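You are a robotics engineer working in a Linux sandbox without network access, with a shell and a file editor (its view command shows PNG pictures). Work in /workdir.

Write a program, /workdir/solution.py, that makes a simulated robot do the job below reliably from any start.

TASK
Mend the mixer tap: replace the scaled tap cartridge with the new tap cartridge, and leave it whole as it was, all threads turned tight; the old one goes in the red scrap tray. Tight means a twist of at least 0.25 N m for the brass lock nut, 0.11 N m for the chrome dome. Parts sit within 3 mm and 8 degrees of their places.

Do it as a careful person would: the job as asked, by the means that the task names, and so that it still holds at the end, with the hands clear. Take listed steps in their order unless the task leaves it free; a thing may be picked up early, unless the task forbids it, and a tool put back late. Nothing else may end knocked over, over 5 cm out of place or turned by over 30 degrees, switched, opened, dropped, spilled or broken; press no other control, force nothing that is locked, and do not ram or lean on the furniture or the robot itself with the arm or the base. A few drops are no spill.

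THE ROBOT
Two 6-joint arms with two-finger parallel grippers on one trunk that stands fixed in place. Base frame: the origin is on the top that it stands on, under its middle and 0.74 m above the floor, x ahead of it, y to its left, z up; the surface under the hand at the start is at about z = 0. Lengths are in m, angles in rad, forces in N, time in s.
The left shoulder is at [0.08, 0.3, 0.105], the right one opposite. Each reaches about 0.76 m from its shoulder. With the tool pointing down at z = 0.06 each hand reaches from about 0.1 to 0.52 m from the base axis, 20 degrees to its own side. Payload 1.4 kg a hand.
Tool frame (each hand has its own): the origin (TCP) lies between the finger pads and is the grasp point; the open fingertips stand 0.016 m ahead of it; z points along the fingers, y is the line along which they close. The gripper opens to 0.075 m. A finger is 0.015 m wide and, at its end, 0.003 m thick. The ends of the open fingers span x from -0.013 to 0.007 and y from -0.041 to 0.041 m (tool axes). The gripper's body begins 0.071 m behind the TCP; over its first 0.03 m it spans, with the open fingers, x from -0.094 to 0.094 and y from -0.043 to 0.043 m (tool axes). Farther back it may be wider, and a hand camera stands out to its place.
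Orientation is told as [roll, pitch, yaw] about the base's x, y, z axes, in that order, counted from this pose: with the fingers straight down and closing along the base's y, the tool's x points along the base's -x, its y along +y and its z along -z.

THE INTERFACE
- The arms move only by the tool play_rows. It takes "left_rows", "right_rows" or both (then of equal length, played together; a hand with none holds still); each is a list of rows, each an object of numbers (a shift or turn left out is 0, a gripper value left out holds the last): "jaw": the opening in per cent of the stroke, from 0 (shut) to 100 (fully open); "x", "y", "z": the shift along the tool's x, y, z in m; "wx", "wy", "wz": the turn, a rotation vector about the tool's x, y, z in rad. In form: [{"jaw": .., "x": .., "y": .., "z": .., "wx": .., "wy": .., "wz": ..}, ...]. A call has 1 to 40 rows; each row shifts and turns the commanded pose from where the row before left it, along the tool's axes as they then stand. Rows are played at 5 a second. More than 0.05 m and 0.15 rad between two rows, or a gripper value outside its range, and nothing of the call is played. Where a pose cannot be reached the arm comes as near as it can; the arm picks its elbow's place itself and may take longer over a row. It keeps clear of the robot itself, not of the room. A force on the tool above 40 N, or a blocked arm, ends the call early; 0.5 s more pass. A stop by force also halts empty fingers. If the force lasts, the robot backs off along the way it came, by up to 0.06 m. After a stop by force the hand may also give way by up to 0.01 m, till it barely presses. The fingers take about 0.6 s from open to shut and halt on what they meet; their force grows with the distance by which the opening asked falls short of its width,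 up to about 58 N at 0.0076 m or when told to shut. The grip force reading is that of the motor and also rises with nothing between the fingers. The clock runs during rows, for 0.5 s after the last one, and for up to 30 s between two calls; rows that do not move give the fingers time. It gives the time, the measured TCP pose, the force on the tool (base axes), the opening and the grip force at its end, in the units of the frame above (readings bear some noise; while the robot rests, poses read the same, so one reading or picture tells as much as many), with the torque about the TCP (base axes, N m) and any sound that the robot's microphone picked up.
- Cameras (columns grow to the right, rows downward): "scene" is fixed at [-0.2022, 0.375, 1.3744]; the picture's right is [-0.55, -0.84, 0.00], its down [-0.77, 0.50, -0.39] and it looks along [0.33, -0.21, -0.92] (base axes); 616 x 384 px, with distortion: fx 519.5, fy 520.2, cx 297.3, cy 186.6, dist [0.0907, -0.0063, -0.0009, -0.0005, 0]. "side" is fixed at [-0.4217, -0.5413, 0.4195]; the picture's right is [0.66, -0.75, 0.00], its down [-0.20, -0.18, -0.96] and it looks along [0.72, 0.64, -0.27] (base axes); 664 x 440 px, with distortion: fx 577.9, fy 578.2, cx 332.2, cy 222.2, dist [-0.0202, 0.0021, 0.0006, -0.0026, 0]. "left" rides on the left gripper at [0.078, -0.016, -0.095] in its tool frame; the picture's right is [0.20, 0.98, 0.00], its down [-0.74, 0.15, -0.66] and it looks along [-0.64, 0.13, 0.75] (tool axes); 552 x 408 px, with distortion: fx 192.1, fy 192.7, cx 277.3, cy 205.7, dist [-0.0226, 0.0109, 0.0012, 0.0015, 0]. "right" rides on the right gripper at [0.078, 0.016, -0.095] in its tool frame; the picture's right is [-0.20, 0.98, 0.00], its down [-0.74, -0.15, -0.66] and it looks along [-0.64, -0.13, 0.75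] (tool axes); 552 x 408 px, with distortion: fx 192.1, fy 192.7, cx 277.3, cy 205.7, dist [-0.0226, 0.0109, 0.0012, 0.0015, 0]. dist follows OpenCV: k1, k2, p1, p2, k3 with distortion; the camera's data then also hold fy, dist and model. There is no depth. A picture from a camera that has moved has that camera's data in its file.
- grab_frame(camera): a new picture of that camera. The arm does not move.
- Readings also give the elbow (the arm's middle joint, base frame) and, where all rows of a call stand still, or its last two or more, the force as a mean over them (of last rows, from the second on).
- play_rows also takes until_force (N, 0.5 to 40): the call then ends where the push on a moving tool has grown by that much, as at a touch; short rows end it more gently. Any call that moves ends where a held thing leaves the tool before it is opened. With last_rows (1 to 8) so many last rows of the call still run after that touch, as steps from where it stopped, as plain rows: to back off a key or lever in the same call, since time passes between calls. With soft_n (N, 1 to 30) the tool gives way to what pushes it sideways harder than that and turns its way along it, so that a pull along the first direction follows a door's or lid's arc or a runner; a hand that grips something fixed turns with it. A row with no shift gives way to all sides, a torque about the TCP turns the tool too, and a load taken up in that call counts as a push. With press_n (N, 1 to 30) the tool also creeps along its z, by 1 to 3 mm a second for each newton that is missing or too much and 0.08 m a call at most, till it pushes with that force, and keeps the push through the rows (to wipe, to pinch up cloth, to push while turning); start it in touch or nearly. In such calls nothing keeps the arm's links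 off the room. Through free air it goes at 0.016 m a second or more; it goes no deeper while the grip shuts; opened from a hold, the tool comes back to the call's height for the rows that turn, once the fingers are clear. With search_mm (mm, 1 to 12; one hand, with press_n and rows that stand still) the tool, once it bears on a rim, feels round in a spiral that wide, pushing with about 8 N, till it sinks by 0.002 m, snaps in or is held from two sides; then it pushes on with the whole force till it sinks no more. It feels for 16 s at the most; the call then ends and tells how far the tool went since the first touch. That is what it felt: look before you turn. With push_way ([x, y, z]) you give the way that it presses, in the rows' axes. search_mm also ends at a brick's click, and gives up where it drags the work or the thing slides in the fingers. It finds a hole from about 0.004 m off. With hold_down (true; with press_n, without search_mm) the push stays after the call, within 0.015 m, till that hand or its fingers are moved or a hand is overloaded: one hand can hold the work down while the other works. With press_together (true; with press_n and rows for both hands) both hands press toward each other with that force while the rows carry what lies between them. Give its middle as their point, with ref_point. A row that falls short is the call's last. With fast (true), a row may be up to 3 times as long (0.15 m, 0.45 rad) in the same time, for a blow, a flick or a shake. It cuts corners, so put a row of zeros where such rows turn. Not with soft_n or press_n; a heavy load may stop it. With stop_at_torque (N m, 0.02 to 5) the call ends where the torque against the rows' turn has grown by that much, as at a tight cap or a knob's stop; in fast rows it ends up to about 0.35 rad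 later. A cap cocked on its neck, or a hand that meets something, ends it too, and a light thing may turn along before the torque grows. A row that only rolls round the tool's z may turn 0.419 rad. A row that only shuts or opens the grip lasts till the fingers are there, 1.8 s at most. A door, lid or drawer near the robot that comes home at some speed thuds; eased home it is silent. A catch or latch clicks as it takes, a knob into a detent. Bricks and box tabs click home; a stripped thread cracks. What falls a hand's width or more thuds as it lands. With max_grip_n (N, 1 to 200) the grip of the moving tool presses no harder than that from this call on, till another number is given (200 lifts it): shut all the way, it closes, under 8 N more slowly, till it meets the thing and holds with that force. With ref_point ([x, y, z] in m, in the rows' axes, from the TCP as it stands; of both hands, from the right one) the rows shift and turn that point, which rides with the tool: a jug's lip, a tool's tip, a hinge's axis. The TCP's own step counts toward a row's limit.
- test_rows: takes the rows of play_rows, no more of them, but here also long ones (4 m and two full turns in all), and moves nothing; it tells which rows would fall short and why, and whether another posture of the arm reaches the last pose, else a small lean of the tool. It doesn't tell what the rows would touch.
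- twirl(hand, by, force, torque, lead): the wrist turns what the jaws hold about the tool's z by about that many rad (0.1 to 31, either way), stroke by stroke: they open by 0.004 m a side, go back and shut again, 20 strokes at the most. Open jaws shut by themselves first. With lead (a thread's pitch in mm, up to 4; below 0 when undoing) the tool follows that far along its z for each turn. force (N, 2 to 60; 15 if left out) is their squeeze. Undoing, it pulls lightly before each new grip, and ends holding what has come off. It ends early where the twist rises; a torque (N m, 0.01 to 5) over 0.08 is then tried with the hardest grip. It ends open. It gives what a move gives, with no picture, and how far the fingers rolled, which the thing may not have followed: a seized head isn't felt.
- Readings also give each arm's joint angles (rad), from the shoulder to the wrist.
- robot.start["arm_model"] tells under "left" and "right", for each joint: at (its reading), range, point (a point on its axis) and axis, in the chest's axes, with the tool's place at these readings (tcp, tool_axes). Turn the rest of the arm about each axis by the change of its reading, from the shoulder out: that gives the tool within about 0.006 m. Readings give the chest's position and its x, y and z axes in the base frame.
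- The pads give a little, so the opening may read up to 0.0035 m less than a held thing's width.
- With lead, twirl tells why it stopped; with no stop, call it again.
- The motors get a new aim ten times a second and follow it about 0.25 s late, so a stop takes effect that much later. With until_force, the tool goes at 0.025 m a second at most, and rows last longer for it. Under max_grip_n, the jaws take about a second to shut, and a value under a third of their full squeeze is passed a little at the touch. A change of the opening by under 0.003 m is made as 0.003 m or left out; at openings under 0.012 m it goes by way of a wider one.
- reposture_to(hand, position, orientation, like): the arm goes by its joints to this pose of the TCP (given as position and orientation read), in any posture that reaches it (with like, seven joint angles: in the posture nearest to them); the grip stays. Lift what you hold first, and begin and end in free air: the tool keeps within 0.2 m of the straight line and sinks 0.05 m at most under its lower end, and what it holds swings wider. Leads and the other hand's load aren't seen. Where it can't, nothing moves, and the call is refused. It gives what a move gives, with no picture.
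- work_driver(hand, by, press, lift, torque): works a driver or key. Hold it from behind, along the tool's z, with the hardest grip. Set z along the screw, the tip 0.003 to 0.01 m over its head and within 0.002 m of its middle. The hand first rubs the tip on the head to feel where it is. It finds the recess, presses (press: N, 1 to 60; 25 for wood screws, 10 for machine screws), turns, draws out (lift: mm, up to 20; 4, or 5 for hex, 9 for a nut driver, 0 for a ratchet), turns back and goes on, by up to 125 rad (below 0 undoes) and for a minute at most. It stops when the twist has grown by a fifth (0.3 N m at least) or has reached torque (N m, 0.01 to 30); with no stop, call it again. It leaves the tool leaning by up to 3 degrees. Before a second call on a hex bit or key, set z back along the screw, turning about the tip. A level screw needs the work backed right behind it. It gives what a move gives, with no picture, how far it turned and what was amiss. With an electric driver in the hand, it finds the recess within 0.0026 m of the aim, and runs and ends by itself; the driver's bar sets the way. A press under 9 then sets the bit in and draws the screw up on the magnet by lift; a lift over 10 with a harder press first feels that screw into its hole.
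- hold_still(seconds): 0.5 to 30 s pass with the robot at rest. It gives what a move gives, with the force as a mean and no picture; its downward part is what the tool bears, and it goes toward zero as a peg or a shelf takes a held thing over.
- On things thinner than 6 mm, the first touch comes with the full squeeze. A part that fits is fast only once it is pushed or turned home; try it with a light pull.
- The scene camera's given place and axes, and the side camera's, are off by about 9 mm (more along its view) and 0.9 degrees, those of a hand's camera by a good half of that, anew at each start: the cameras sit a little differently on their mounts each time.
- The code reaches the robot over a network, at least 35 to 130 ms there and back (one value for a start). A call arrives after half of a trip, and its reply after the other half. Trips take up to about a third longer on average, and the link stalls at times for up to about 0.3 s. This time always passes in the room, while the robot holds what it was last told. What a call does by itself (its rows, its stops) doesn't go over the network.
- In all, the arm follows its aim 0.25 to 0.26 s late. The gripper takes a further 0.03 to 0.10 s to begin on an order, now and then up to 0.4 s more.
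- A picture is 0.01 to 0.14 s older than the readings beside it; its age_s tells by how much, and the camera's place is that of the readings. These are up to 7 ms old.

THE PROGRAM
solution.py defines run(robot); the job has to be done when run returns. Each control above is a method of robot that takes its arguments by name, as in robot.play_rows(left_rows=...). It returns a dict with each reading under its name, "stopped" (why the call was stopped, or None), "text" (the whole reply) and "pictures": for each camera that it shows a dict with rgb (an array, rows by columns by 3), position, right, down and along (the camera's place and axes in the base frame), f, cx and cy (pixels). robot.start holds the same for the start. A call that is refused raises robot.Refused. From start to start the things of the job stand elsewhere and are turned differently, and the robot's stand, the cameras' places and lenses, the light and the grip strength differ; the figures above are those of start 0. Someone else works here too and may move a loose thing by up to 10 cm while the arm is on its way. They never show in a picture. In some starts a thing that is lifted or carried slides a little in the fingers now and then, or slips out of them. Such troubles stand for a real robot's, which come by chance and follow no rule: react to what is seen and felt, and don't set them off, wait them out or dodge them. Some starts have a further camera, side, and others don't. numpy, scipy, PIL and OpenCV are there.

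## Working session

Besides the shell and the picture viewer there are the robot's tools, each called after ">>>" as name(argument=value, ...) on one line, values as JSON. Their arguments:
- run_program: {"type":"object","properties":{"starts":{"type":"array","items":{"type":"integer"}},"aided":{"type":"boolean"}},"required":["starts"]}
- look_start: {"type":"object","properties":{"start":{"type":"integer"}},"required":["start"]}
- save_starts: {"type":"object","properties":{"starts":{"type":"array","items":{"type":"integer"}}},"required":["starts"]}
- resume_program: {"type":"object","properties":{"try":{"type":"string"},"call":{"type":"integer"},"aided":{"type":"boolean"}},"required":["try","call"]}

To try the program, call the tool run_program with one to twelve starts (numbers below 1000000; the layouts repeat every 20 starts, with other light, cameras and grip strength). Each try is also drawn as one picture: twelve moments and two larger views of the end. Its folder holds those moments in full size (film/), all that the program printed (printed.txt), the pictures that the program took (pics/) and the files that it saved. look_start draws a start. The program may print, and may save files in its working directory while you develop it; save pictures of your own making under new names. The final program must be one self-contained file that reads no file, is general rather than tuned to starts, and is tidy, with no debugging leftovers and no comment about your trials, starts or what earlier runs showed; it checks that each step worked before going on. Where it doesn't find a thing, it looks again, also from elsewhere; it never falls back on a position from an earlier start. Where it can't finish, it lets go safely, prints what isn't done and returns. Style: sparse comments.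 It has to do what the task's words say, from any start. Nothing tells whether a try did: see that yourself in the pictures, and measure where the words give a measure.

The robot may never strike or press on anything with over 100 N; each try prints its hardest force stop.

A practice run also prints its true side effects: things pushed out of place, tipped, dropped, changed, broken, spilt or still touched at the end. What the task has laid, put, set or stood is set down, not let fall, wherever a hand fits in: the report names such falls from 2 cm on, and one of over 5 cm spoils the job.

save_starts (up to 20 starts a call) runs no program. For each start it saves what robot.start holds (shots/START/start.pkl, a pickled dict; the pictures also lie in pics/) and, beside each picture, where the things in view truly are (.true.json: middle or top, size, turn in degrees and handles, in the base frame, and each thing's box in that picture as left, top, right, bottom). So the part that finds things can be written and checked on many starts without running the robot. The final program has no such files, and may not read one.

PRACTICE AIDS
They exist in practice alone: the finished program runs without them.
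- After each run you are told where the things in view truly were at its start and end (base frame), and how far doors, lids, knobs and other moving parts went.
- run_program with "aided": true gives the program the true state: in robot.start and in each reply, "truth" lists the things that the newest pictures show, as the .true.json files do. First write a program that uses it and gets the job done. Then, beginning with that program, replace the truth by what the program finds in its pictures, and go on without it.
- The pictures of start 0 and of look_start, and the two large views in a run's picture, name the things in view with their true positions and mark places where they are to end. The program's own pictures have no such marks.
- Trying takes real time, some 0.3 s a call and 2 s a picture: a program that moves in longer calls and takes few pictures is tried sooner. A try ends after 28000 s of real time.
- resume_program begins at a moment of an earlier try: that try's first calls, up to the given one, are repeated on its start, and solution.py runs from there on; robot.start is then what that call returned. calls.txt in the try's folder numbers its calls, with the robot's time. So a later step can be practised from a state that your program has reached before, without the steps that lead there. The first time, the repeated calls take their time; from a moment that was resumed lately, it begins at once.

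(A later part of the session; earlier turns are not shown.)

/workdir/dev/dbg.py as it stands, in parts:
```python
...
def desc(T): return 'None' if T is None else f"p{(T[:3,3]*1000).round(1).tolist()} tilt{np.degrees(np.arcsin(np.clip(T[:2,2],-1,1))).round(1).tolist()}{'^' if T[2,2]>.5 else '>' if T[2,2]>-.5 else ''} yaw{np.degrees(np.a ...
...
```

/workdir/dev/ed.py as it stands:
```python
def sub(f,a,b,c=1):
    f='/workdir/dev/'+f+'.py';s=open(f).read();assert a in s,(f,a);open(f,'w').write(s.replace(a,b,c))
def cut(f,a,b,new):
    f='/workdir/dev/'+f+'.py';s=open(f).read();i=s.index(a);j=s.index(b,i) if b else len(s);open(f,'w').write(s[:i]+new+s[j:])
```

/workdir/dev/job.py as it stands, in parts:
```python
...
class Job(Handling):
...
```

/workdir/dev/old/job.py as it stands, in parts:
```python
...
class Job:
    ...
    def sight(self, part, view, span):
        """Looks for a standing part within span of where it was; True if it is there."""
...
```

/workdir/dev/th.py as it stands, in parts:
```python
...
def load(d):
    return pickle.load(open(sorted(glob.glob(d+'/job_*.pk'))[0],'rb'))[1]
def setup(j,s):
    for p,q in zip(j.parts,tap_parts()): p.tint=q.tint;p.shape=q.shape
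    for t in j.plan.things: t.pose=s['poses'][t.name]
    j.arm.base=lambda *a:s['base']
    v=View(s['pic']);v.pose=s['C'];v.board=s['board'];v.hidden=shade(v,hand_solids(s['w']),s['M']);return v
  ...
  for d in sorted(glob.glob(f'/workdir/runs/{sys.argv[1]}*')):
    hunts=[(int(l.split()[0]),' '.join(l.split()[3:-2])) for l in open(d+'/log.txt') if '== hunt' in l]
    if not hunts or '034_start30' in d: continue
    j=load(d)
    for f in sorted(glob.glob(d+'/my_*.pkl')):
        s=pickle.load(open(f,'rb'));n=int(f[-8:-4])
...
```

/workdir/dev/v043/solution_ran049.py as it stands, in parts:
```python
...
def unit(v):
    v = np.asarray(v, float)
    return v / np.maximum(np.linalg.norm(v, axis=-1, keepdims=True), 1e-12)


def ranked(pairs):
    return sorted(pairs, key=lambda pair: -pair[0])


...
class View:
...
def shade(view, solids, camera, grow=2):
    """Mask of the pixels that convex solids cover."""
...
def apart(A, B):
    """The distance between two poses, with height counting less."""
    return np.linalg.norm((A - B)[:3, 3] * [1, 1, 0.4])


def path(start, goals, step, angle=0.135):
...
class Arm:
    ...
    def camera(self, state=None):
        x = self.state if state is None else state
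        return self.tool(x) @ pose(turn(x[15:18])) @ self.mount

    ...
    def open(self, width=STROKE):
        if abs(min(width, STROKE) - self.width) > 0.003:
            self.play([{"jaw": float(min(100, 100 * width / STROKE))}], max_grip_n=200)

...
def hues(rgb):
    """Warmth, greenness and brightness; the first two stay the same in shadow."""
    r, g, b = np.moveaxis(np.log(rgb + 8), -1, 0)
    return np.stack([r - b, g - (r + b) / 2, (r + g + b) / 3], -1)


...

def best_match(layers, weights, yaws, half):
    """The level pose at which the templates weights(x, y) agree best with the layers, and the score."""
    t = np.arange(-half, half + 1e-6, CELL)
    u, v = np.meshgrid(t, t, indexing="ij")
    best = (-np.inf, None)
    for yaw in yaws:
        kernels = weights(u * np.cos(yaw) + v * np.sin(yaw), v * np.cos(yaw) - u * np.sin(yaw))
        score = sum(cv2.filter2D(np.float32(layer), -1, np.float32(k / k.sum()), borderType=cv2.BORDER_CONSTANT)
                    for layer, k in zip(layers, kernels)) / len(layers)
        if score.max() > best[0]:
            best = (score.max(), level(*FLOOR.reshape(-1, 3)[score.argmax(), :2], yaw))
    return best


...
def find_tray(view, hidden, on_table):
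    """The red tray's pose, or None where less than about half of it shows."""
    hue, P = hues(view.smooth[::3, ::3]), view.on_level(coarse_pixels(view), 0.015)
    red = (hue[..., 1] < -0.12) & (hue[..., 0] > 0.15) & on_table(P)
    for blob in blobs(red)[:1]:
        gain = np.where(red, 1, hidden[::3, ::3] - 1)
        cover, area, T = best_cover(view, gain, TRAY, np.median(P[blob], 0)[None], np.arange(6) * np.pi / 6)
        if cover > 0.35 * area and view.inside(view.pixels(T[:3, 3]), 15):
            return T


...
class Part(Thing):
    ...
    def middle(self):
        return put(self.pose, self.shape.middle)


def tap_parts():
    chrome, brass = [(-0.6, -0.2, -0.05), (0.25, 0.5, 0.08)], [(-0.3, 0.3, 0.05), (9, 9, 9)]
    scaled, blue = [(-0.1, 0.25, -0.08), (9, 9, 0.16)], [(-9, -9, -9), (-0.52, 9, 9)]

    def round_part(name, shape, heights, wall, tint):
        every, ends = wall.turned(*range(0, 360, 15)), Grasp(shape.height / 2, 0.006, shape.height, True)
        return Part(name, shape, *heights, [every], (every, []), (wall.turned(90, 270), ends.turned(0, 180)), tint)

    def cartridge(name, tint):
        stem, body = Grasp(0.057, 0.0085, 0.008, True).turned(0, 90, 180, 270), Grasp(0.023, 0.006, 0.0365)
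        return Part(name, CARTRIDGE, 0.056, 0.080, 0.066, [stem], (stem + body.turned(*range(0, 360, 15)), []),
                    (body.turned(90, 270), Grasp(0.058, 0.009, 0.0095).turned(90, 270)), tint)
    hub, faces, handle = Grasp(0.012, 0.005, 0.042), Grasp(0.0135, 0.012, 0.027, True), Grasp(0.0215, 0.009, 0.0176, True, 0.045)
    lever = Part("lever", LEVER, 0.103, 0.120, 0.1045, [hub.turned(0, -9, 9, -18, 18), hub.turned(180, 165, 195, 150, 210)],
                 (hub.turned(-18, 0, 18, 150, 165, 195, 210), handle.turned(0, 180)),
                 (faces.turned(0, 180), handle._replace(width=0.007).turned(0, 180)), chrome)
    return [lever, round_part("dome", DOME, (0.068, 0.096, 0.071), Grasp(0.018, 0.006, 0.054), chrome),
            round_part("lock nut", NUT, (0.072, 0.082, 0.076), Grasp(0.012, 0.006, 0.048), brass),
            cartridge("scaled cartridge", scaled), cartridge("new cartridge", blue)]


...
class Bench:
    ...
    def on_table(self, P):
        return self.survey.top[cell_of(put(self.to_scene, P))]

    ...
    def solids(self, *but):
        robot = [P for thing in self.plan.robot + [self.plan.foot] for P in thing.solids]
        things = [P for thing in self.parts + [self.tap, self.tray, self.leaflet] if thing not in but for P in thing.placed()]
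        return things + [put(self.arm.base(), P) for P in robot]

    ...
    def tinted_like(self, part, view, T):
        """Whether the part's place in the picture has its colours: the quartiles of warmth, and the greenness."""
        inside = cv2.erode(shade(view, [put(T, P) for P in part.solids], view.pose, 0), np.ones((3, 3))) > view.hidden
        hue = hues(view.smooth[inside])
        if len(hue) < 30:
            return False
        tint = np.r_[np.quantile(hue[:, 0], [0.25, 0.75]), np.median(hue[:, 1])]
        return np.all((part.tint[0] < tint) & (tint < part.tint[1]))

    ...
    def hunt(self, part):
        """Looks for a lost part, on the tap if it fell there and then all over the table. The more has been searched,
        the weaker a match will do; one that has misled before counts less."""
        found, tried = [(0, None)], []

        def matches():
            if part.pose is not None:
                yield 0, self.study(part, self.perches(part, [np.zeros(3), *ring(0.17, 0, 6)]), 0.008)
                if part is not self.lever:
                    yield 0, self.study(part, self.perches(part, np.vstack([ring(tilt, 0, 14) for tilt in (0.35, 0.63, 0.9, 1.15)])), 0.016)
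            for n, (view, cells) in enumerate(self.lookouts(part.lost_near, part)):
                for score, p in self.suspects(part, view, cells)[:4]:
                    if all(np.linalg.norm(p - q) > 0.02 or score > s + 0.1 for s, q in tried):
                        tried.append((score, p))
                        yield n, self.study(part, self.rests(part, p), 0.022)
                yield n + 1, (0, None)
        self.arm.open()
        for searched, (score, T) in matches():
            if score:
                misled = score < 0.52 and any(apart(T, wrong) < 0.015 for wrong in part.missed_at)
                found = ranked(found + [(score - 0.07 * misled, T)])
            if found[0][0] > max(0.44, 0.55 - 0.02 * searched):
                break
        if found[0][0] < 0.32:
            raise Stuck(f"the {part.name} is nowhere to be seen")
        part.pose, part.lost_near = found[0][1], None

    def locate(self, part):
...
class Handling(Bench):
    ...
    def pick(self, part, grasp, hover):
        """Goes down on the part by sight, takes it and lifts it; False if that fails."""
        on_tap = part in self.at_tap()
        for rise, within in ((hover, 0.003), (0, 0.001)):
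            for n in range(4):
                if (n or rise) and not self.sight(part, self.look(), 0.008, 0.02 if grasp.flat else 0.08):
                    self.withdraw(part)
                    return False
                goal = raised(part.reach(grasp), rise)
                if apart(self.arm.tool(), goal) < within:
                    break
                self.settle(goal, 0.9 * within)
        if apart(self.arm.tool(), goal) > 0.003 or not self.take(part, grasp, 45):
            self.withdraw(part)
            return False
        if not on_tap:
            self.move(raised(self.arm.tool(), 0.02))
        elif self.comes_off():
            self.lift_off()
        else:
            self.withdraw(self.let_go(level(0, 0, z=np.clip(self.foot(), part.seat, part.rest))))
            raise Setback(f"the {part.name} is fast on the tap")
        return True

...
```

```bash
cd /workdir/dev; cat tc.py; cat sol_stress.py; PYTHONPATH=. python - <<'E'
from ed import *
sub('bench','''    chrome, brass = [(-0.6, -0.2, -0.05), (0.25, 0.5, 0.08)], [(-0.3, 0.3, 0.05), (9, 9, 9)]
    scaled, blue = [(-0.1, 0.25, -0.08), (9, 9, 0.16)], [(-9, -9, -9), (-0.52, 9, 9)]
''','''    chrome, brass = [(-0.6, -0.16, -0.05, 0.4), (0.25, 0.5, 0.08, 9)], [(-0.3, 0.3, 0.05, 0), (9, 9, 9, 9)]
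    scaled, blue = [(-0.1, 0.25, -0.08, 0), (9, 9, 0.16, 9)], [(-9, -9, -9, 0), (-0.52, 9, 9, 9)]
''')
sub('bench','''        """Whether the part's place in the picture has its colours: the quartiles of warmth, and the greenness."""
        inside = cv2.erode(shade(view, [put(T, P) for P in part.solids], view.pose, 0), np.ones((3, 3))) > view.hidden
''','''        """Whether the place of the part's body has its looks: the quartiles of warmth, the greenness and the contrast."""
        inside = cv2.erode(shade(view, [put(T, P) for P in part.solids[:2]], view.pose, 0), np.ones((3, 3))) > view.hidden
''')
sub('bench','np.median(hue[:, 1])]','np.median(hue[:, 1]), np.ptp(np.quantile(hue[:, 2], [0.05, 0.95]))]')
sub('bench','''                misled = score < 0.52 and any(apart(T, wrong) < 0.015 for wrong in part.missed_at)
                found = ranked(found + [(score - 0.07 * misled, T)])
''','''                near = np.hypot(*(put(T, part.shape.middle) - part.lost_near)[:2]) < 0.1
                misses = sum(apart(T, wrong) < 0.015 for wrong in part.missed_at)
                found = ranked(found + [(score + 0.04 * near - 0.04 * misses, T)])
''')
sub('bench','the weaker a match will do; one that has misled before counts less."""','the weaker a match will do; one close by counts more, one that has misled before less."""')
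E
grep -n "missed_at" *.py
cat > st3.py <<'E'
import sys;sys.path.insert(0,'/workdir/dev')
from th import *
O=pickle.load(open('/tmp/st0.pkl','rb'))+pickle.load(open('/tmp/st1.pkl','rb'))
parts={p.name:p for p in tap_parts()}
for o in O:
    o['ok']=[]
    for n,h in zip(o['ns'],o['hidden']):
        s=pickle.load(open(f"{o['d']}/my_{n:04d}.pkl",'rb'));v=View(s['pic']);v.pose=s['C'];v.hidden=np.unpackbits(h)[:v.hidden.size].reshape(v.hidden.shape)*1.
        o['ok'].append(Job.tinted_like(None,parts[o['name']],v,o['T']))
for name in parts:
    for kind,sel in (('true',lambda e:e is not None and e<.012),('false',lambda e:e is not None and e>.04)):
        L=[o for o in O if o['name']==name and sel(o['err'])]
        if L: print(name,kind,len(L),'pass',np.sum([np.mean(o['ok'])>=.5 for o in L]),'views',np.mean(sum([o['ok'] for o in L],[])).round(2))
for o in O:
    if (o['err'] or 0)>.04 and np.mean(o['ok'])>=.5: print(o['d'][-13:],o['name'],o['ns'],round(o['score'],2),(o['T'][:3,3]*1000).round())
E
python st3.py
```

```text
"""offline study: tc.py RUN name x y n1 n2 n3 [; ...]"""
from th import *
def overlay(v,shape,T,k=5,h=36):
    c=v.pixels(put(T,shape.skin)).mean(0).round().astype(int);im=cv2.getRectSubPix(np.uint8(v.rgb),(2*h+1,2*h+1),tuple(map(float,c)))
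    im=cv2.resize(im,None,fx=k,fy=k,interpolation=cv2.INTER_CUBIC);cam=inv(T)@v.pose;o=shape.outline(cam[:3,3]);uv,n=o.seen(v,cam)
    a=np.sum(v.sample(uv,grain(v,0))*np.stack([n[:,0]**2-n[:,1]**2,2*n[:,0]*n[:,1]],1),1)
    for u,x in zip(uv,a): cv2.circle(im,tuple(np.int32((u-c+h+.5)*k)),1,(0,255,0) if x>.5 else (255,0,0),-1)
    return im
if __name__=='__main__':
  rows=[]
  for spec in ' '.join(sys.argv[1:]).split(','):
    run,name,x,y,*ns=spec.split();d='/workdir/runs/'+run;j=load(d);part=getattr(j,name);views=[];found=[];t=time.time()
    for n in ns:
        s=pickle.load(open(f'{d}/my_{int(n):04d}.pkl','rb'));views.append(j.blank_known(setup(j,s),part,j.leaflet))
        found+=[T for _,T in search(part.shape,views[-1],j.rests(part,np.array([float(x),float(y),0])/1000),0.022,keep=12)]
    sc,T=consensus(part.shape,views,found);print(spec,round(sc,2),dbg.desc(T),truth(s,part.name),[bool(j.tinted_like(part,v,T)) for v in views],round(time.time()-t))
    rows.append(np.hstack([overlay(v,part.shape,search(part.shape,v,[T],.003)[0][1]) for v in views]))
  cv2.imwrite('/tmp/o.png',np.vstack(rows)[...,::-1])
import sys; sys.path.insert(0,'/workdir/dev')
import job,dbg
dbg.STRESS.update(p=0.35,most=3,rows=10,parts=[''])
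def run(robot): dbg.run(job,robot)
bench.py:60:        self.thread, self.turned, self.missed_at = 0.0, 0.0, []
bench.py:346:                misses = sum(apart(T, wrong) < 0.015 for wrong in part.missed_at)
hands.py:197:                part.missed_at.append(part.pose)
lever true 74 pass 74 views 0.99
lever false 69 pass 29 views 0.44
dome true 22 pass 22 views 1.0
dome false 6 pass 6 views 0.87
lock nut true 21 pass 21 views 1.0
scaled cartridge true 30 pass 30 views 0.97
new cartridge true 33 pass 33 views 1.0
/037_start203 dome [94, 97, 100] 0.34 [-17. -96.  32.]
/037_start204 dome [87, 90, 94] 0.36 [-81. -44.  18.]
/037_start208 lever [769, 772] 0.32 [-60.  45.  34.]
/037_start208 lever [1018, 1021, 1024] 0.42 [-17. 288.  21.]
/037_start208 lever [2657, 2661, 2664] 0.38 [-284. -261.   16.]
/037_start208 lever [3039, 3042] 0.27 [ 18. -36.  26.]
/037_start208 lever [3114, 3117] 0.32 [-265.  226.   16.]
/037_start209 lever [745, 748, 751] 0.32 [-59.   9.  22.]
/038_start218 lever [635, 638] 0.31 [-52.  46.  30.]
/038_start224 lever [106, 109] 0.32 [201. 191.  27.]
/045_start285 dome [136, 140] 0.34 [ 28. -96.  31.]
/045_start289 lever [60, 63] 0.31 [-66.  63.  24.]
053_start1003 lever [686, 690, 697] 0.47 [ -5. 216.  16.]
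053_start1003 lever [1126, 1129] 0.32 [-57.  -1.  26.]
053_start1003 lever [1378, 1382, 1385] 0.46 [  2. 209.  13.]
053_start1003 lever [1617, 1620, 1623] 0.33 [-17. -64.  17.]
053_start1003 lever [2122, 2125, 2128] 0.44 [19. 92. 13.]
053_start1003 lever [2193, 2196, 2199] 0.35 [-14. -67.  24.]
053_start1003 lever [2217, 2220] 0.34 [ 51. -61.  20.]
/037_start203 dome [85, 88, 91] 0.34 [ 25. -94.  22.]
/037_start204 dome [75, 78, 81] 0.3 [  7. -95.  26.]
/037_start208 lever [648, 651, 654] 0.43 [-20. 284.  15.]
/037_start208 lever [814, 817, 820] 0.42 [-11. 299.  15.]
/037_start208 lever [1254, 1257, 1260] 0.43 [-21. 285.  17.]
/037_start208 lever [1338] 0.46 [-288.  186.   16.]
/037_start208 lever [1860, 1863, 1866] 0.42 [-318. -403.   14.]
/037_start208 lever [2175, 2179] 0.34 [-284.  238.   22.]
/037_start208 lever [2324, 2327] 0.31 [-329.  217.   16.]
/037_start208 lever [2647] 0.51 [-277. -397.   26.]
/037_start208 lever [2667, 2670, 2673] 0.39 [-281. -236.   23.]
/037_start209 lever [571, 574, 577] 0.29 [-53.   5.  16.]
/037_start209 lever [730, 733, 736] 0.36 [-54.  14.  20.]
/045_start283 lever [724, 727, 730] 0.43 [-41. 182.  18.]
/045_start285 dome [172] 0.33 [-57.  28.  28.]
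053_start1003 lever [948, 951] 0.32 [-60.   4.  28.]
```

```bash
cd /workdir/dev; PYTHONPATH=. python - <<'E'
from ed import *
sub('scene','''def best_match(''','''def is_red(hue):
    return (hue[..., 0] > 0.15) & (hue[..., 1] < -0.12)


def best_match(''')
sub('scene','red = (hue[..., 1] < -0.12) & (hue[..., 0] > 0.15) & on_table(P)','red = is_red(hue) & on_table(P)')
sub('bench','''        hue = hues(view.smooth[inside])
        if len(hue) < 30:''','''        hue = hues(view.smooth)
        hue = hue[inside > cv2.dilate(np.uint8(is_red(hue)), np.ones((5, 5)))]
        if len(hue) < 30:''')
E
python st3.py | awk '!/start/ || $(NF-3)>0.37 || $(NF-4)>0.37 && $(NF-4)<1' | head -30
cat > st4.py <<'E'
"""tint test on the first looks of locate(), at the pose that was found there"""
import sys;sys.path.insert(0,'/workdir/dev')
from th import *
import collections
R=collections.defaultdict(list)
for d in sorted(glob.glob('/workdir/runs/03[6-9]*')+glob.glob('/workdir/runs/04[358]*')+glob.glob('/workdir/runs/050*')):
    if not glob.glob(d+'/my_*.pkl'): continue
    j=load(d);fs=sorted(glob.glob(d+'/my_*.pkl'));L=open(d+'/log.txt').read()
    for m in re.finditer(r'(\d+) \S*(locate|find_rib) LOOK.*\n\d+ -> sight (.*) True',L):
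        f=f'{d}/my_{int(m[1]):04d}.pkl'
        if f==fs[-1]: continue
        s=pickle.load(open(f,'rb'));T=pickle.load(open(fs[fs.index(f)+1],'rb'))['poses'][m[3]]
        if T is None: continue
        v=setup(j,s);part=[p for p in j.parts if p.name==m[3]][0];ok=j.tinted_like(part,v,T);R[m[3]].append(ok)
        if not ok: print(f,m[3],dbg.desc(T))
print({k:(len(v),int(sum(v))) for k,v in R.items()})
E
python st4.py
```

```text
lever true 74 pass 74 views 0.99
lever false 69 pass 21 views 0.3
dome true 22 pass 22 views 1.0
dome false 6 pass 6 views 0.87
lock nut true 21 pass 21 views 1.0
scaled cartridge true 30 pass 30 views 0.97
new cartridge true 33 pass 33 views 1.0
/037_start208 lever [2657, 2661, 2664] 0.38 [-284. -261.   16.]
/037_start208 lever [3039, 3042] 0.27 [ 18. -36.  26.]
/045_start285 dome [136, 140] 0.34 [ 28. -96.  31.]
053_start1003 lever [2217, 2220] 0.34 [ 51. -61.  20.]
/037_start203 dome [85, 88, 91] 0.34 [ 25. -94.  22.]
/037_start204 dome [75, 78, 81] 0.3 [  7. -95.  26.]
/037_start208 lever [1338] 0.46 [-288.  186.   16.]
/037_start208 lever [1860, 1863, 1866] 0.42 [-318. -403.   14.]
/037_start208 lever [2647] 0.51 [-277. -397.   26.]
/037_start208 lever [2667, 2670, 2673] 0.39 [-281. -236.   23.]
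/workdir/runs/036_start138/my_0423.pkl lever p[-56.7, 123.3, -0.7] tilt[0.0, 0.0]^ yaw-154.4
{'new cartridge': (312, 312), 'lock nut': (81, 81), 'dome': (76, 76), 'lever': (76, 75), 'scaled cartridge': (9, 9)}
```

```bash
cd /workdir; cat > solution.py <<'E'
import sys; sys.path.insert(0,'/workdir/dev')
import job,dbg
dbg.STRESS.update(p=0.7,most=1,rows=12,parts=['lever'])
def run(robot): dbg.run(job,robot)
E
```

```text
(no output)
```

>>> run_program(starts=[323,324,325,326,327,328,329,330], aided=true)

```text
start 323: the program ran to its end; ended at 726 s after 520 calls; force stops 0; side effects: none; picture: runs/054_start323/film.png
truly, at the start (base frame, m): new tap cartridge middle [0.074, 0.13, 0.032], turned 8.0 degrees; chrome dome middle [0.138, -0.005, 0.085], turned 59.0 degrees; tap lever middle [0.162, -0.02, 0.117], turned 59.0 degrees; red scrap tray top [0.287, 0.112, 0.004], turned -135.0 degrees; red scrap tray middle [0.287, 0.112, 0.014], turned 45.0 degrees
truly, at the end (base frame, m): new tap cartridge middle [0.139, -0.006, 0.088], turned 60.0 degrees; chrome dome middle [0.138, -0.005, 0.085], turned 31.0 degrees; tap lever middle [0.163, -0.019, 0.117], turned 60.0 degrees; scaled tap cartridge middle [0.286, 0.111, 0.036], turned 75.0 degrees; red scrap tray top [0.287, 0.112, 0.004], turned -135.0 degrees; red scrap tray middle [0.287, 0.112, 0.014], turned 45.0 degrees

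start 324: the program ran to its end; ended at 722 s after 485 calls; force stops 0; side effects: none; picture: runs/054_start324/film.png
truly, at the start (base frame, m): new tap cartridge middle [0.193, 0.011, 0.032], turned -155.0 degrees; chrome dome middle [0.228, -0.162, 0.085], turned 91.0 degrees; tap lever middle [0.256, -0.161, 0.117], turned 91.0 degrees; red scrap tray top [0.246, 0.133, 0.004], turned -109.0 degrees; red scrap tray middle [0.246, 0.133, 0.014], turned 71.0 degrees
truly, at the end (base frame, m): new tap cartridge middle [0.229, -0.162, 0.088], turned 91.0 degrees; chrome dome middle [0.228, -0.162, 0.085], turned -160.0 degrees; tap lever middle [0.256, -0.16, 0.117], turned 93.0 degrees; scaled tap cartridge middle [0.242, 0.137, 0.036], turned 180.0 degrees; red scrap tray top [0.246, 0.133, 0.004], turned -109.0 degrees; red scrap tray middle [0.246, 0.133, 0.014], turned 71.0 degrees; leaflet middle [-0.142, -0.379, 0.133], turned 90.0 degrees

start 325: the program ran to its end; ended at 1130 s after 712 calls; force stops 0; side effects: none; picture: runs/054_start325/film.png
truly, at the start (base frame, m): new tap cartridge middle [0.074, -0.058, 0.032], turned 132.0 degrees; chrome dome middle [0.172, -0.195, 0.085], turned 89.0 degrees; tap lever middle [0.201, -0.196, 0.117], turned 89.0 degrees; red scrap tray top [0.212, 0.009, 0.004], turned 113.0 degrees; red scrap tray middle [0.212, 0.009, 0.014], turned -67.0 degrees
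truly, at the end (base frame, m): new tap cartridge middle [0.174, -0.195, 0.088], turned 89.0 degrees; chrome dome middle [0.172, -0.195, 0.085], turned 113.0 degrees; tap lever middle [0.201, -0.195, 0.117], turned 90.0 degrees; scaled tap cartridge middle [0.202, 0.023, 0.036], turned 104.0 degrees; red scrap tray top [0.201, 0.022, 0.004], turned 114.0 degrees; red scrap tray middle [0.201, 0.022, 0.014], turned -66.0 degrees

start 326: the program ran to its end; ended at 708 s after 491 calls; force stops 0; side effects: none; picture: runs/054_start326/film.png
truly, at the start (base frame, m): new tap cartridge middle [0.153, -0.041, 0.032], turned -4.0 degrees; chrome dome middle [0.159, -0.207, 0.085], turned 85.0 degrees; tap lever middle [0.187, -0.21, 0.117], turned 85.0 degrees; red scrap tray top [0.267, 0.009, 0.004], turned -99.0 degrees; red scrap tray middle [0.267, 0.009, 0.014], turned 81.0 degrees
truly, at the end (base frame, m): new tap cartridge middle [0.16, -0.208, 0.088], turned 84.0 degrees; chrome dome middle [0.159, -0.207, 0.085], turned -172.0 degrees; tap lever middle [0.187, -0.21, 0.117], turned 86.0 degrees; scaled tap cartridge middle [0.268, 0.013, 0.036], turned 84.0 degrees; red scrap tray top [0.267, 0.009, 0.004], turned -99.0 degrees; red scrap tray middle [0.267, 0.009, 0.014], turned 81.0 degrees; leaflet middle [-0.138, -0.276, 0.133], turned 84.0 degrees

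start 327: the program ran to its end; ended at 996 s after 687 calls; force stops 0; side effects: none; picture: runs/054_start327/film.png
truly, at the start (base frame, m): new tap cartridge middle [0.08, 0.147, 0.032], turned -145.0 degrees; chrome dome middle [0.113, -0.061, 0.085], turned 84.0 degrees; tap lever middle [0.142, -0.063, 0.117], turned 84.0 degrees; red scrap tray top [0.192, 0.129, 0.004], turned -119.0 degrees; red scrap tray middle [0.192, 0.129, 0.014], turned 61.0 degrees
truly, at the end (base frame, m): new tap cartridge middle [0.115, -0.061, 0.088], turned 84.0 degrees; chrome dome middle [0.113, -0.061, 0.085], turned 126.0 degrees; tap lever middle [0.142, -0.063, 0.117], turned 85.0 degrees; scaled tap cartridge middle [0.193, 0.126, 0.036], turned 69.0 degrees; red scrap tray top [0.192, 0.129, 0.004], turned -119.0 degrees; red scrap tray middle [0.192, 0.129, 0.014], turned 61.0 degrees

start 328: the program ran to its end; ended at 778 s after 511 calls; force stops 0; side effects: none; picture: runs/054_start328/film.png
truly, at the start (base frame, m): new tap cartridge middle [0.145, -0.155, 0.032], turned 96.0 degrees; chrome dome middle [0.267, -0.173, 0.085], turned 95.0 degrees; tap lever middle [0.296, -0.171, 0.117], turned 95.0 degrees; red scrap tray top [0.152, 0.123, 0.004], turned -117.0 degrees; red scrap tray middle [0.152, 0.123, 0.014], turned 63.0 degrees
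truly, at the end (base frame, m): new tap cartridge middle [0.269, -0.173, 0.088], turned 94.0 degrees; chrome dome middle [0.267, -0.173, 0.085], turned 91.0 degrees; tap lever middle [0.296, -0.171, 0.117], turned 94.0 degrees; scaled tap cartridge middle [0.156, 0.119, 0.036], turned 80.0 degrees; red scrap tray top [0.152, 0.123, 0.004], turned -117.0 degrees; red scrap tray middle [0.152, 0.123, 0.014], turned 63.0 degrees; leaflet middle [-0.137, -0.354, 0.133], turned 95.0 degrees

start 329: the program ran to its end; ended at 838 s after 531 calls; force stops 0; side effects: none; picture: runs/054_start329/film.png
truly, at the start (base frame, m): new tap cartridge middle [0.148, -0.023, 0.032], turned 97.0 degrees; chrome dome middle [0.135, 0.114, 0.085], turned -79.0 degrees; tap lever middle [0.107, 0.108, 0.117], turned -79.0 degrees; red scrap tray top [0.12, -0.137, 0.004], turned 84.0 degrees; leaflet middle [0.401, 0.302, 0.133], turned -93.0 degrees; red scrap tray middle [0.12, -0.137, 0.014], turned -96.0 degrees
truly, at the end (base frame, m): new tap cartridge middle [0.134, 0.113, 0.088], turned -79.0 degrees; chrome dome middle [0.135, 0.114, 0.085], turned -58.0 degrees; tap lever middle [0.107, 0.11, 0.117], turned -82.0 degrees; scaled tap cartridge middle [0.118, -0.138, 0.036], turned -63.0 degrees; red scrap tray top [0.12, -0.137, 0.004], turned 84.0 degrees; leaflet middle [0.401, 0.302, 0.133], turned -93.0 degrees; red scrap tray middle [0.12, -0.137, 0.014], turned -96.0 degrees

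start 330: the program ran to its end; ended at 766 s after 185 calls; force stops 0; side effects: none; picture: runs/054_start330/film.png
truly, at the start (base frame, m): new tap cartridge middle [0.174, -0.019, 0.032], turned -60.0 degrees; chrome dome middle [0.142, 0.106, 0.085], turned -98.0 degrees; tap lever middle [0.114, 0.11, 0.117], turned -98.0 degrees; red scrap tray top [0.143, -0.149, 0.004], turned -114.0 degrees; leaflet middle [0.395, 0.204, 0.133], turned -90.0 degrees; red scrap tray middle [0.143, -0.149, 0.014], turned 66.0 degrees
truly, at the end (base frame, m): new tap cartridge middle [0.174, -0.019, 0.032], turned -60.0 degrees; chrome dome middle [0.142, 0.106, 0.085], turned -98.0 degrees; tap lever middle [0.174, 0.285, 0.017], turned -83.0 degrees; scaled tap cartridge middle [0.141, 0.106, 0.088], turned -98.0 degrees; red scrap tray top [0.143, -0.149, 0.004], turned -114.0 degrees; red scrap tray middle [0.143, -0.149, 0.014], turned 66.0 degrees; leaflet middle [0.395, 0.204, 0.133], turned -90.0 degrees
```

```bash
cd /workdir; dev/so 054; dev/lg 054_start325 'MOVED|leant' ; dev/lg 054_start330 'suspects|-> study' 140 | head -30
```

```text
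--- 054_start323 518 == END t723.8 cpu49
31 !!FELL p[-2.8 -1.6 146.1] 3 true[98.4 -178.9 0] tilt0 yaw56
32 !!SETBACK the lever slipped
51 -> hunt lever true[98.4 -178.9 0] tilt0 yaw56
--- 054_start324 483 == END t719.5 cpu42
429 !!FELL p[77.3 126.7 29.9] 0 true[80.6 123.2 0] tilt0 yaw14
430 !!SETBACK the lever slipped
443 -> hunt lever true[80.6 123.2 0] tilt0 yaw14
--- 054_start325 710 == END t1127.9 cpu180
26 !!FELL true[-45.5 143.2 0] tilt180 yaw-85
27 !!SETBACK the lever slipped
40 -> hunt lever true[-45.5 143.2 0] tilt180 yaw-85
150 stop row 3: the held thing left the tool
151 !!SETBACK the scaled slipped
179 -> hunt scaled true[-0.5 0 61] tilt1 yaw0
227 stop row 2: the held thing left the tool
228 !!SETBACK the new slipped
241 -> hunt new true[-100.6 137.3 0] tilt0 yaw40
520 -> hunt lever true[136.9 121.4 0] tilt180 yaw-163
543 -> pick lever False
556 -> hunt lever true[151.9 119.7 0] tilt180 yaw178
606 -> hunt lever true[10 -227.9 0] tilt180 yaw102
638 stop row 1: the held thing left the tool
652 -> hunt lever true[168.7 -256.7 0] tilt0 yaw-151
--- 054_start326 489 == END t705.4 cpu29
28 !!FELL p[-4.2 -1 144.9] 0 true[-0.3 -1 104] tilt0 yaw1
29 !!SETBACK the lever slipped
39 -> hunt lever true[-0.3 -1 104] tilt0 yaw1
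--- 054_start327 685 == END t993.9 cpu132
24 !!FELL p[-1.9 -0.1 145.5] 7 true[62.4 -144.3 0] tilt180 yaw33
25 !!SETBACK the lever slipped
44 -> hunt lever true[62.4 -144.3 0] tilt180 yaw33
601 -> hunt lever true[62 -140.3 -11] tilt90 yaw127
647 -> hunt lever true[117.5 67.6 0] tilt0 yaw-162
--- 054_start328 509 == END t776.2 cpu72
28 !!FELL p[-2.9 -0.2 145.7] 7 true[168.1 171.5 0] tilt0 yaw-6
29 !!SETBACK the lever slipped
42 -> hunt lever true[168.1 171.5 0] tilt0 yaw-6
--- 054_start329 529 == END t835.8 cpu95
25 !!FELL p[-3.6 0.2 146.2] 8 true[-45.9 278.8 0] tilt0 yaw115
26 !!SETBACK the lever slipped
78 -> hunt lever true[-45.9 278.8 0] tilt0 yaw115
248 -> pick lock nut False
263 -> hunt lock nut true[-31.7 -121.2 0] tilt0 yaw159
266 -> approach lock nut 0.048 0.013 [135 34 0] 0.03
--- 054_start330 184 == END t749.0 cpu426
26 !!FELL p[-0.6 0.3 145.6] 4 true[-6.8 -181.7 -11] tilt90 yaw15
27 !!SETBACK the lever slipped
184 !!CUT
547 !!MOVED tap lever [0.311 -0.076 0.014] [0.326 -0.078 0.014] -74 -93 180
547 !!MOVED scaled tap [0.211 0.013 0.036] [0.202 0.023 0.036] 104 104 0
547 !!MOVED red scrap tray [0.21 0.012 0.014] [0.201 0.022 0.014] -67 -66 0
643 !!MOVED tap lever [0.277 -0.451 0.022] [0.311 -0.468 0.014] -51 -62 0
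669 !!MOVED tap lever [0.314 -0.469 0.014] [0.31 -0.09 0.014] -57 77 0
31 -> study lever 0.32 p[-11.3 -7.5 106.1] tilt[-8 1]^ yaw9.6 true[-6.8 -181.7 -11] tilt90 yaw15
34 -> suspects lever (0.57 [-15 -155 21]) (0.48 [-67 0 24]) (0.44 [-48 -35 24]) (0.41 [-66 23 24])
43 -> study lever 0.37 p[-27.2 -159.5 20] tilt[75 15]> yaw29.8 true[-6.8 -181.7 -11] tilt90 yaw15
46 -> study lever 0.33 p[-32.9 4.6 20.8] tilt[-15.1 -71.4]> yaw142.2 true[-6.8 -181.7 -11] tilt90 yaw15
52 -> study lever 0.32 p[-56.9 -48 28.1] tilt[-73.5 0.1]> yaw-86.1 true[-6.8 -181.7 -11] tilt90 yaw15
61 -> study lever 0.27 p[-59 3.4 25.1] tilt[-66.9 -1.7]> yaw119.1 true[-6.8 -181.7 -11] tilt90 yaw15
64 -> suspects lever (0.46 [-61 -3 33]) (0.42 [-59 -60 33]) (0.41 [-44 -54 29]) (0.36 [-59 14 33])
70 -> study lever 0.32 p[-55.2 -69.6 25.6] tilt[-80.9 -0.6]> yaw-101.7 true[-6.8 -181.7 -11] tilt90 yaw15
73 -> suspects lever (0.39 [-17 -153 15])
76 -> suspects lever (0.41 [-74 -7 24]) (0.36 [-64 56 21]) (0.33 [-62 62 33])
79 -> study lever 0 p[-89.6 52.9 43.8] tilt[16 0.4] yaw-27.6 true[-6.8 -181.7 -11] tilt90 yaw15
82 -> suspects lever
85 -> suspects lever (0.38 [-15 -156 21])
88 -> suspects lever
91 -> suspects lever
94 -> suspects lever (0.47 [45 41 23]) (0.45 [-15 50 23])
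100 -> study lever 0.25 p[64.7 66.8 16.8] tilt[-62.6 25.7]> yaw128.2 true[-6.8 -181.7 -11] tilt90 yaw15
106 -> study lever 0.19 p[-0.7 61.5 28.7] tilt[0.4 -89.6]> yaw-89.6 true[-6.8 -181.7 -11] tilt90 yaw15
109 -> suspects lever
113 -> suspects lever
116 -> suspects lever (0.46 [-15 -154 21])
119 -> suspects lever
122 -> suspects lever
126 -> suspects lever
131 -> suspects lever
135 -> suspects lever
139 -> suspects lever
143 -> suspects lever
147 -> suspects lever
150 -> suspects lever
```

```bash
cd /workdir/dev; python tc.py 054_start330 lever -15 -155 37 40 43, 054_start330 lever -48 -35 49 52 52, 054_start327 lever 75 -130 595 598 601
```

```text
054_start330 lever -15 -155 37 40 43 0.37 p[-26.3, -159.1, 21.0] tilt[75.0, 15.0]> yaw29.8 (array([-0.00677659, -0.18171152,  0.017     ]), 90) [True, True, True] 4
 054_start330 lever -48 -35 49 52 52 0.24 p[-35.6, -61.5, 18.0] tilt[2.5, 80.5]> yaw-39.2 (array([-0.00677659, -0.18171152,  0.017     ]), 90) [False, True, True] 5
 054_start327 lever 75 -130 595 598 601 0.39 p[92.4, -134.2, 20.0] tilt[-36.1, 53.8]> yaw119.1 (array([ 0.06200368, -0.14028736,  0.017     ]), 90) [True, True, True] 4
```

View /tmp/o.png

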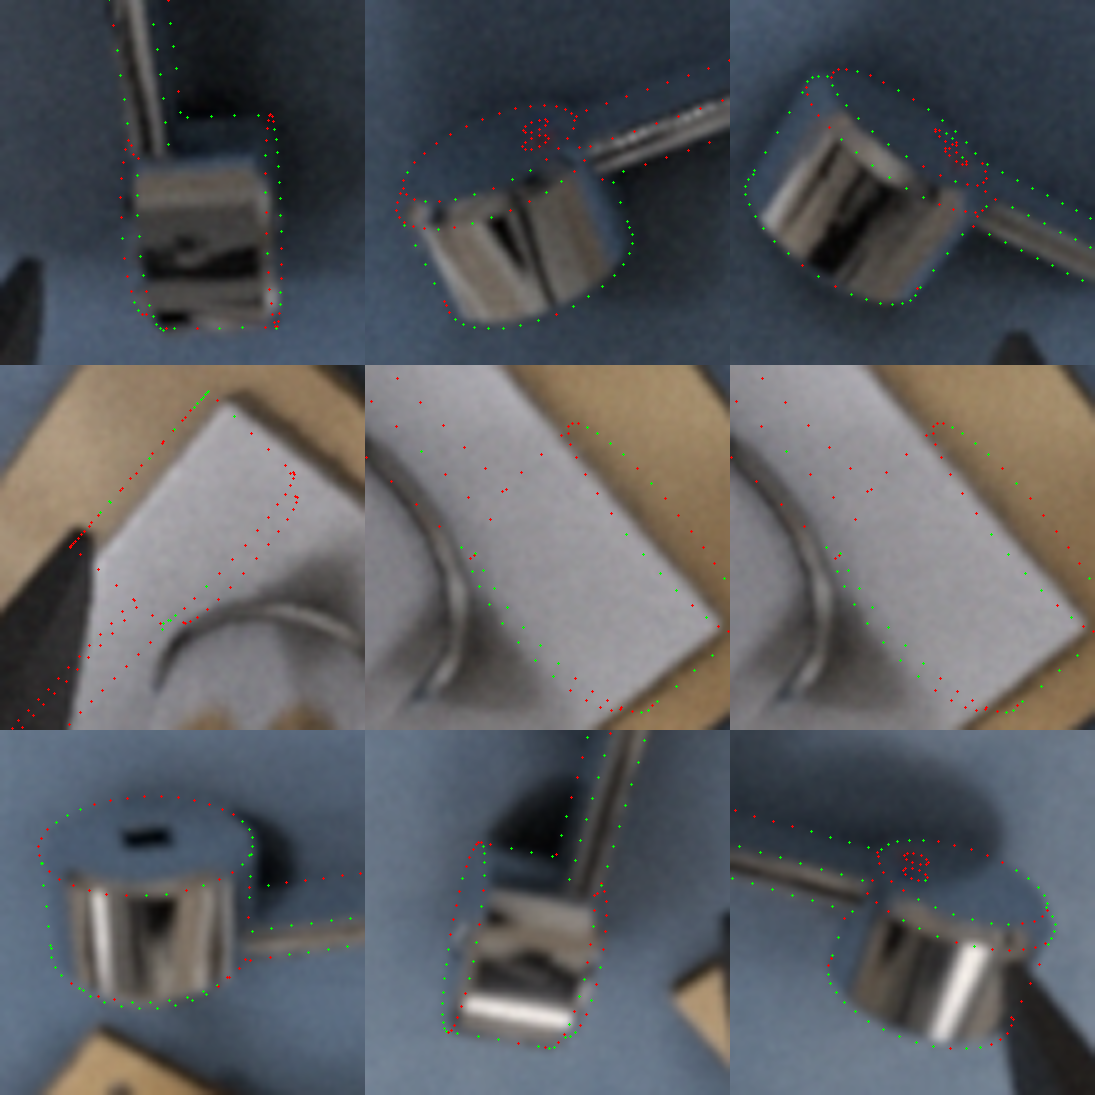

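```bash
cd /workdir/dev; PYTHONPATH=. python - <<'E'
from ed import *
sub('bench','''                near = np.hypot(*(put(T, part.shape.middle) - part.lost_near)[:2]) < 0.1
''','''                likely = np.hypot(*(T[:2, 3] - part.lost_near[:2])) < 0.2 and np.hypot(*T[:2, 3]) > 0.12
''')
sub('bench','score + 0.04 * near','score + 0.06 * likely')
sub('bench','max(0.44, 0.55 - 0.02 * searched)','max(0.42, 0.55 - 0.02 * searched)')
sub('bench','one close by counts more, one that has misled before less."""','one close by and clear of the board counts more, one that has misled before less."""')
E
cd ..; dev/res 054_start330 27 'dbg.STRESS.clear(); dbg.rest(j)'; ls runs/054_start330/job*; dev/f 054_start325 520 548 150
```

```text
/workdir/runs/054_start330/job_0027_hunt.pk
runs/054_start330/job_0000_attempt.pk
runs/054_start330/job_0009_attempt.pk
runs/054_start330/job_0009_pull_out.pk
runs/054_start330/job_0021_park.pk
runs/054_start330/job_0027_hunt.pk
520 matches/study LOOK 133 p[117.9 112.8 102.2] tilt[-0.1 -0.6] yaw134.6 shift [-0.9 -0.4 -1.7]
520 -> study lever 0.59 p[110.4 111.4 27] tilt[0 -0] yaw-162.5 true[136.9 121.4 0] tilt180 yaw-163
520 -> hunt lever p[110.4 111.4 27] tilt[0 -0] yaw-162.5 true[136.9 121.4 0] tilt180 yaw-163
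523 approach/travel p[103.6 110.3 57.5] tilt[44 -0.4] yaw-0.2 off [1.2 1.2 -0.5] F [-0.4 -0.4 0.6] w 0.068
523 -> approach lever 0.042 0.026 [-18 -44 0] 0.0398
524 fetch/pick LOOK 59 p[104.6 109.3 57] tilt[44.2 -0.4] yaw0.1 shift [1.1 -1 -0.5]
524 -> sight lever True 0.6 p[110.2 113.4 27] tilt[0 -0] yaw-165.3 true[136.9 121.4 0] tilt180 yaw-163
525 s p[104.5 112.8 55.5] tilt[44 -2.7] yaw-3.4 off [0.1 1 1.5] F [0.6 -2.5 -0.6] w 0.068
526 fetch/pick LOOK 72 p[104.3 113.3 56] tilt[43.9 -2.4] yaw-3.2 shift [-0.2 0.6 0.4]
526 -> sight lever True 0.57 p[109.6 114.3 27.1] tilt[0 -0] yaw-165.9 true[136.9 121.4 0] tilt180 yaw-163
528 s p[103.6 114.8 17.2] tilt[44 -2.6] yaw-3.7 off [0.4 -0.1 0] F [-0.4 1.2 3.2] w 0.068
529 fetch/pick LOOK 0 p[103.2 114.9 17.5] tilt[44 -2.6] yaw-3.8 shift [-0.4 0.1 0.2]
529 -> sight lever True 0.36 p[107.4 114.9 28.3] tilt[0 -0] yaw-165.9 true[136.9 121.4 0] tilt180 yaw-163
530 s p[101.7 115.9 18.6] tilt[44.2 -2.9] yaw-4.1 off [0.1 -0.6 -0.1] F [-0.2 -2.1 -0.1] w 0.068
531 fetch/pick LOOK 0 p[101.5 116 18.7] tilt[44.2 -2.9] yaw-4.2 shift [-0.2 0 0.1]
531 -> sight lever True 0.54 p[100.9 117.7 28.9] tilt[0 -0] yaw-165.9 true[136.9 121.4 0] tilt180 yaw-163
534 s p[95.6 118 19.4] tilt[44.3 -2.9] yaw-4.1 off [-0.3 0 -0.4] F [0 -1.8 0.7] w 0.0679
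535 fetch/pick LOOK 0 p[95.5 118.1 19.5] tilt[44.3 -2.9] yaw-4.1 shift [-0.1 0 0.1]
535 -> sight lever True 0.48 p[91.2 121.6 28.5] tilt[0 -0] yaw-165.9 true[136.9 121.4 0] tilt180 yaw-163
540 s p[86.4 122.8 19.4] tilt[44.3 -2.6] yaw-4 off [-0.8 -0.8 -0.7] F [-0.3 -0.3 2] w 0.0679
541 take/grip p[84.7 123.6 17.6] tilt[43.8 -2.3] yaw-3.7 off [0.9 -1.5 1.1] F [0.7 -0.2 2.9] w 0
543 -> pick lever False
546 face/travel p[70.7 99.7 105.1] tilt[-0.4 0.3] yaw-29.7 off [2.2 -1.2 -0.1] F [-0.9 -1.2 -0.9] w 0.075
547 !!MOVED tap lever [0.311 -0.076 0.014] [0.326 -0.078 0.014] -74 -93 180
547 !!MOVED scaled tap [0.211 0.013 0.036] [0.202 0.023 0.036] 104 104 0
547 !!MOVED red scrap tray [0.21 0.012 0.014] [0.201 0.022 0.014] -67 -66 0
547 matches/lookouts LOOK 145 p[71.2 100.3 106] tilt[-0.2 0.4] yaw-29.8 shift [0.5 0.7 0.9]
547 -> suspects lever (0.41 [127 118 15]) (0.38 [127 120 15])
```

>>> resume_program(try="054_start330", call=27, aided=true)

```text
start 330: the program ran to its end; ended at 899 s after 523 calls; force stops 0; side effects: none; picture: runs/055_start330/film.png
truly, at the start (base frame, m): new tap cartridge middle [0.174, -0.019, 0.032], turned -60.0 degrees; chrome dome middle [0.142, 0.106, 0.085], turned -98.0 degrees; tap lever middle [0.114, 0.11, 0.117], turned -98.0 degrees; red scrap tray top [0.143, -0.149, 0.004], turned -114.0 degrees; leaflet middle [0.395, 0.204, 0.133], turned -90.0 degrees; red scrap tray middle [0.143, -0.149, 0.014], turned 66.0 degrees
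truly, at the end (base frame, m): new tap cartridge middle [0.141, 0.106, 0.088], turned -98.0 degrees; chrome dome middle [0.142, 0.106, 0.085], turned -105.0 degrees; tap lever middle [0.114, 0.109, 0.117], turned -96.0 degrees; scaled tap cartridge middle [0.146, -0.149, 0.036], turned -53.0 degrees; red scrap tray top [0.143, -0.149, 0.004], turned -114.0 degrees; leaflet middle [0.395, 0.204, 0.133], turned -90.0 degrees; red scrap tray middle [0.143, -0.149, 0.014], turned 66.0 degrees
```

```bash
cd /workdir/dev; PYTHONPATH=. python - <<'E'
from ed import *
sub('hands','''                if (n or rise) and not self.sight(''','''                steep = unit(self.arm.camera()[:3, 3] - part.middle())[2] > 0.3
                if (rise or n and steep) and not self.sight(''')
E
cd ..; dev/so 055; cat > solution.py <<'E'
import sys; sys.path.insert(0,'/workdir/dev')
import job,dbg
dbg.STRESS.update(p=0.3,most=2,rows=12,parts=[''])
def run(robot): dbg.run(job,robot)
E
```

```text
--- 055_start330 550 == END t898.5 cpu159
85 -> hunt lever true[-6.8 -181.7 -11] tilt90 yaw15
517 -> hunt lever true[-78.3 -169.8 0] tilt0 yaw75
```

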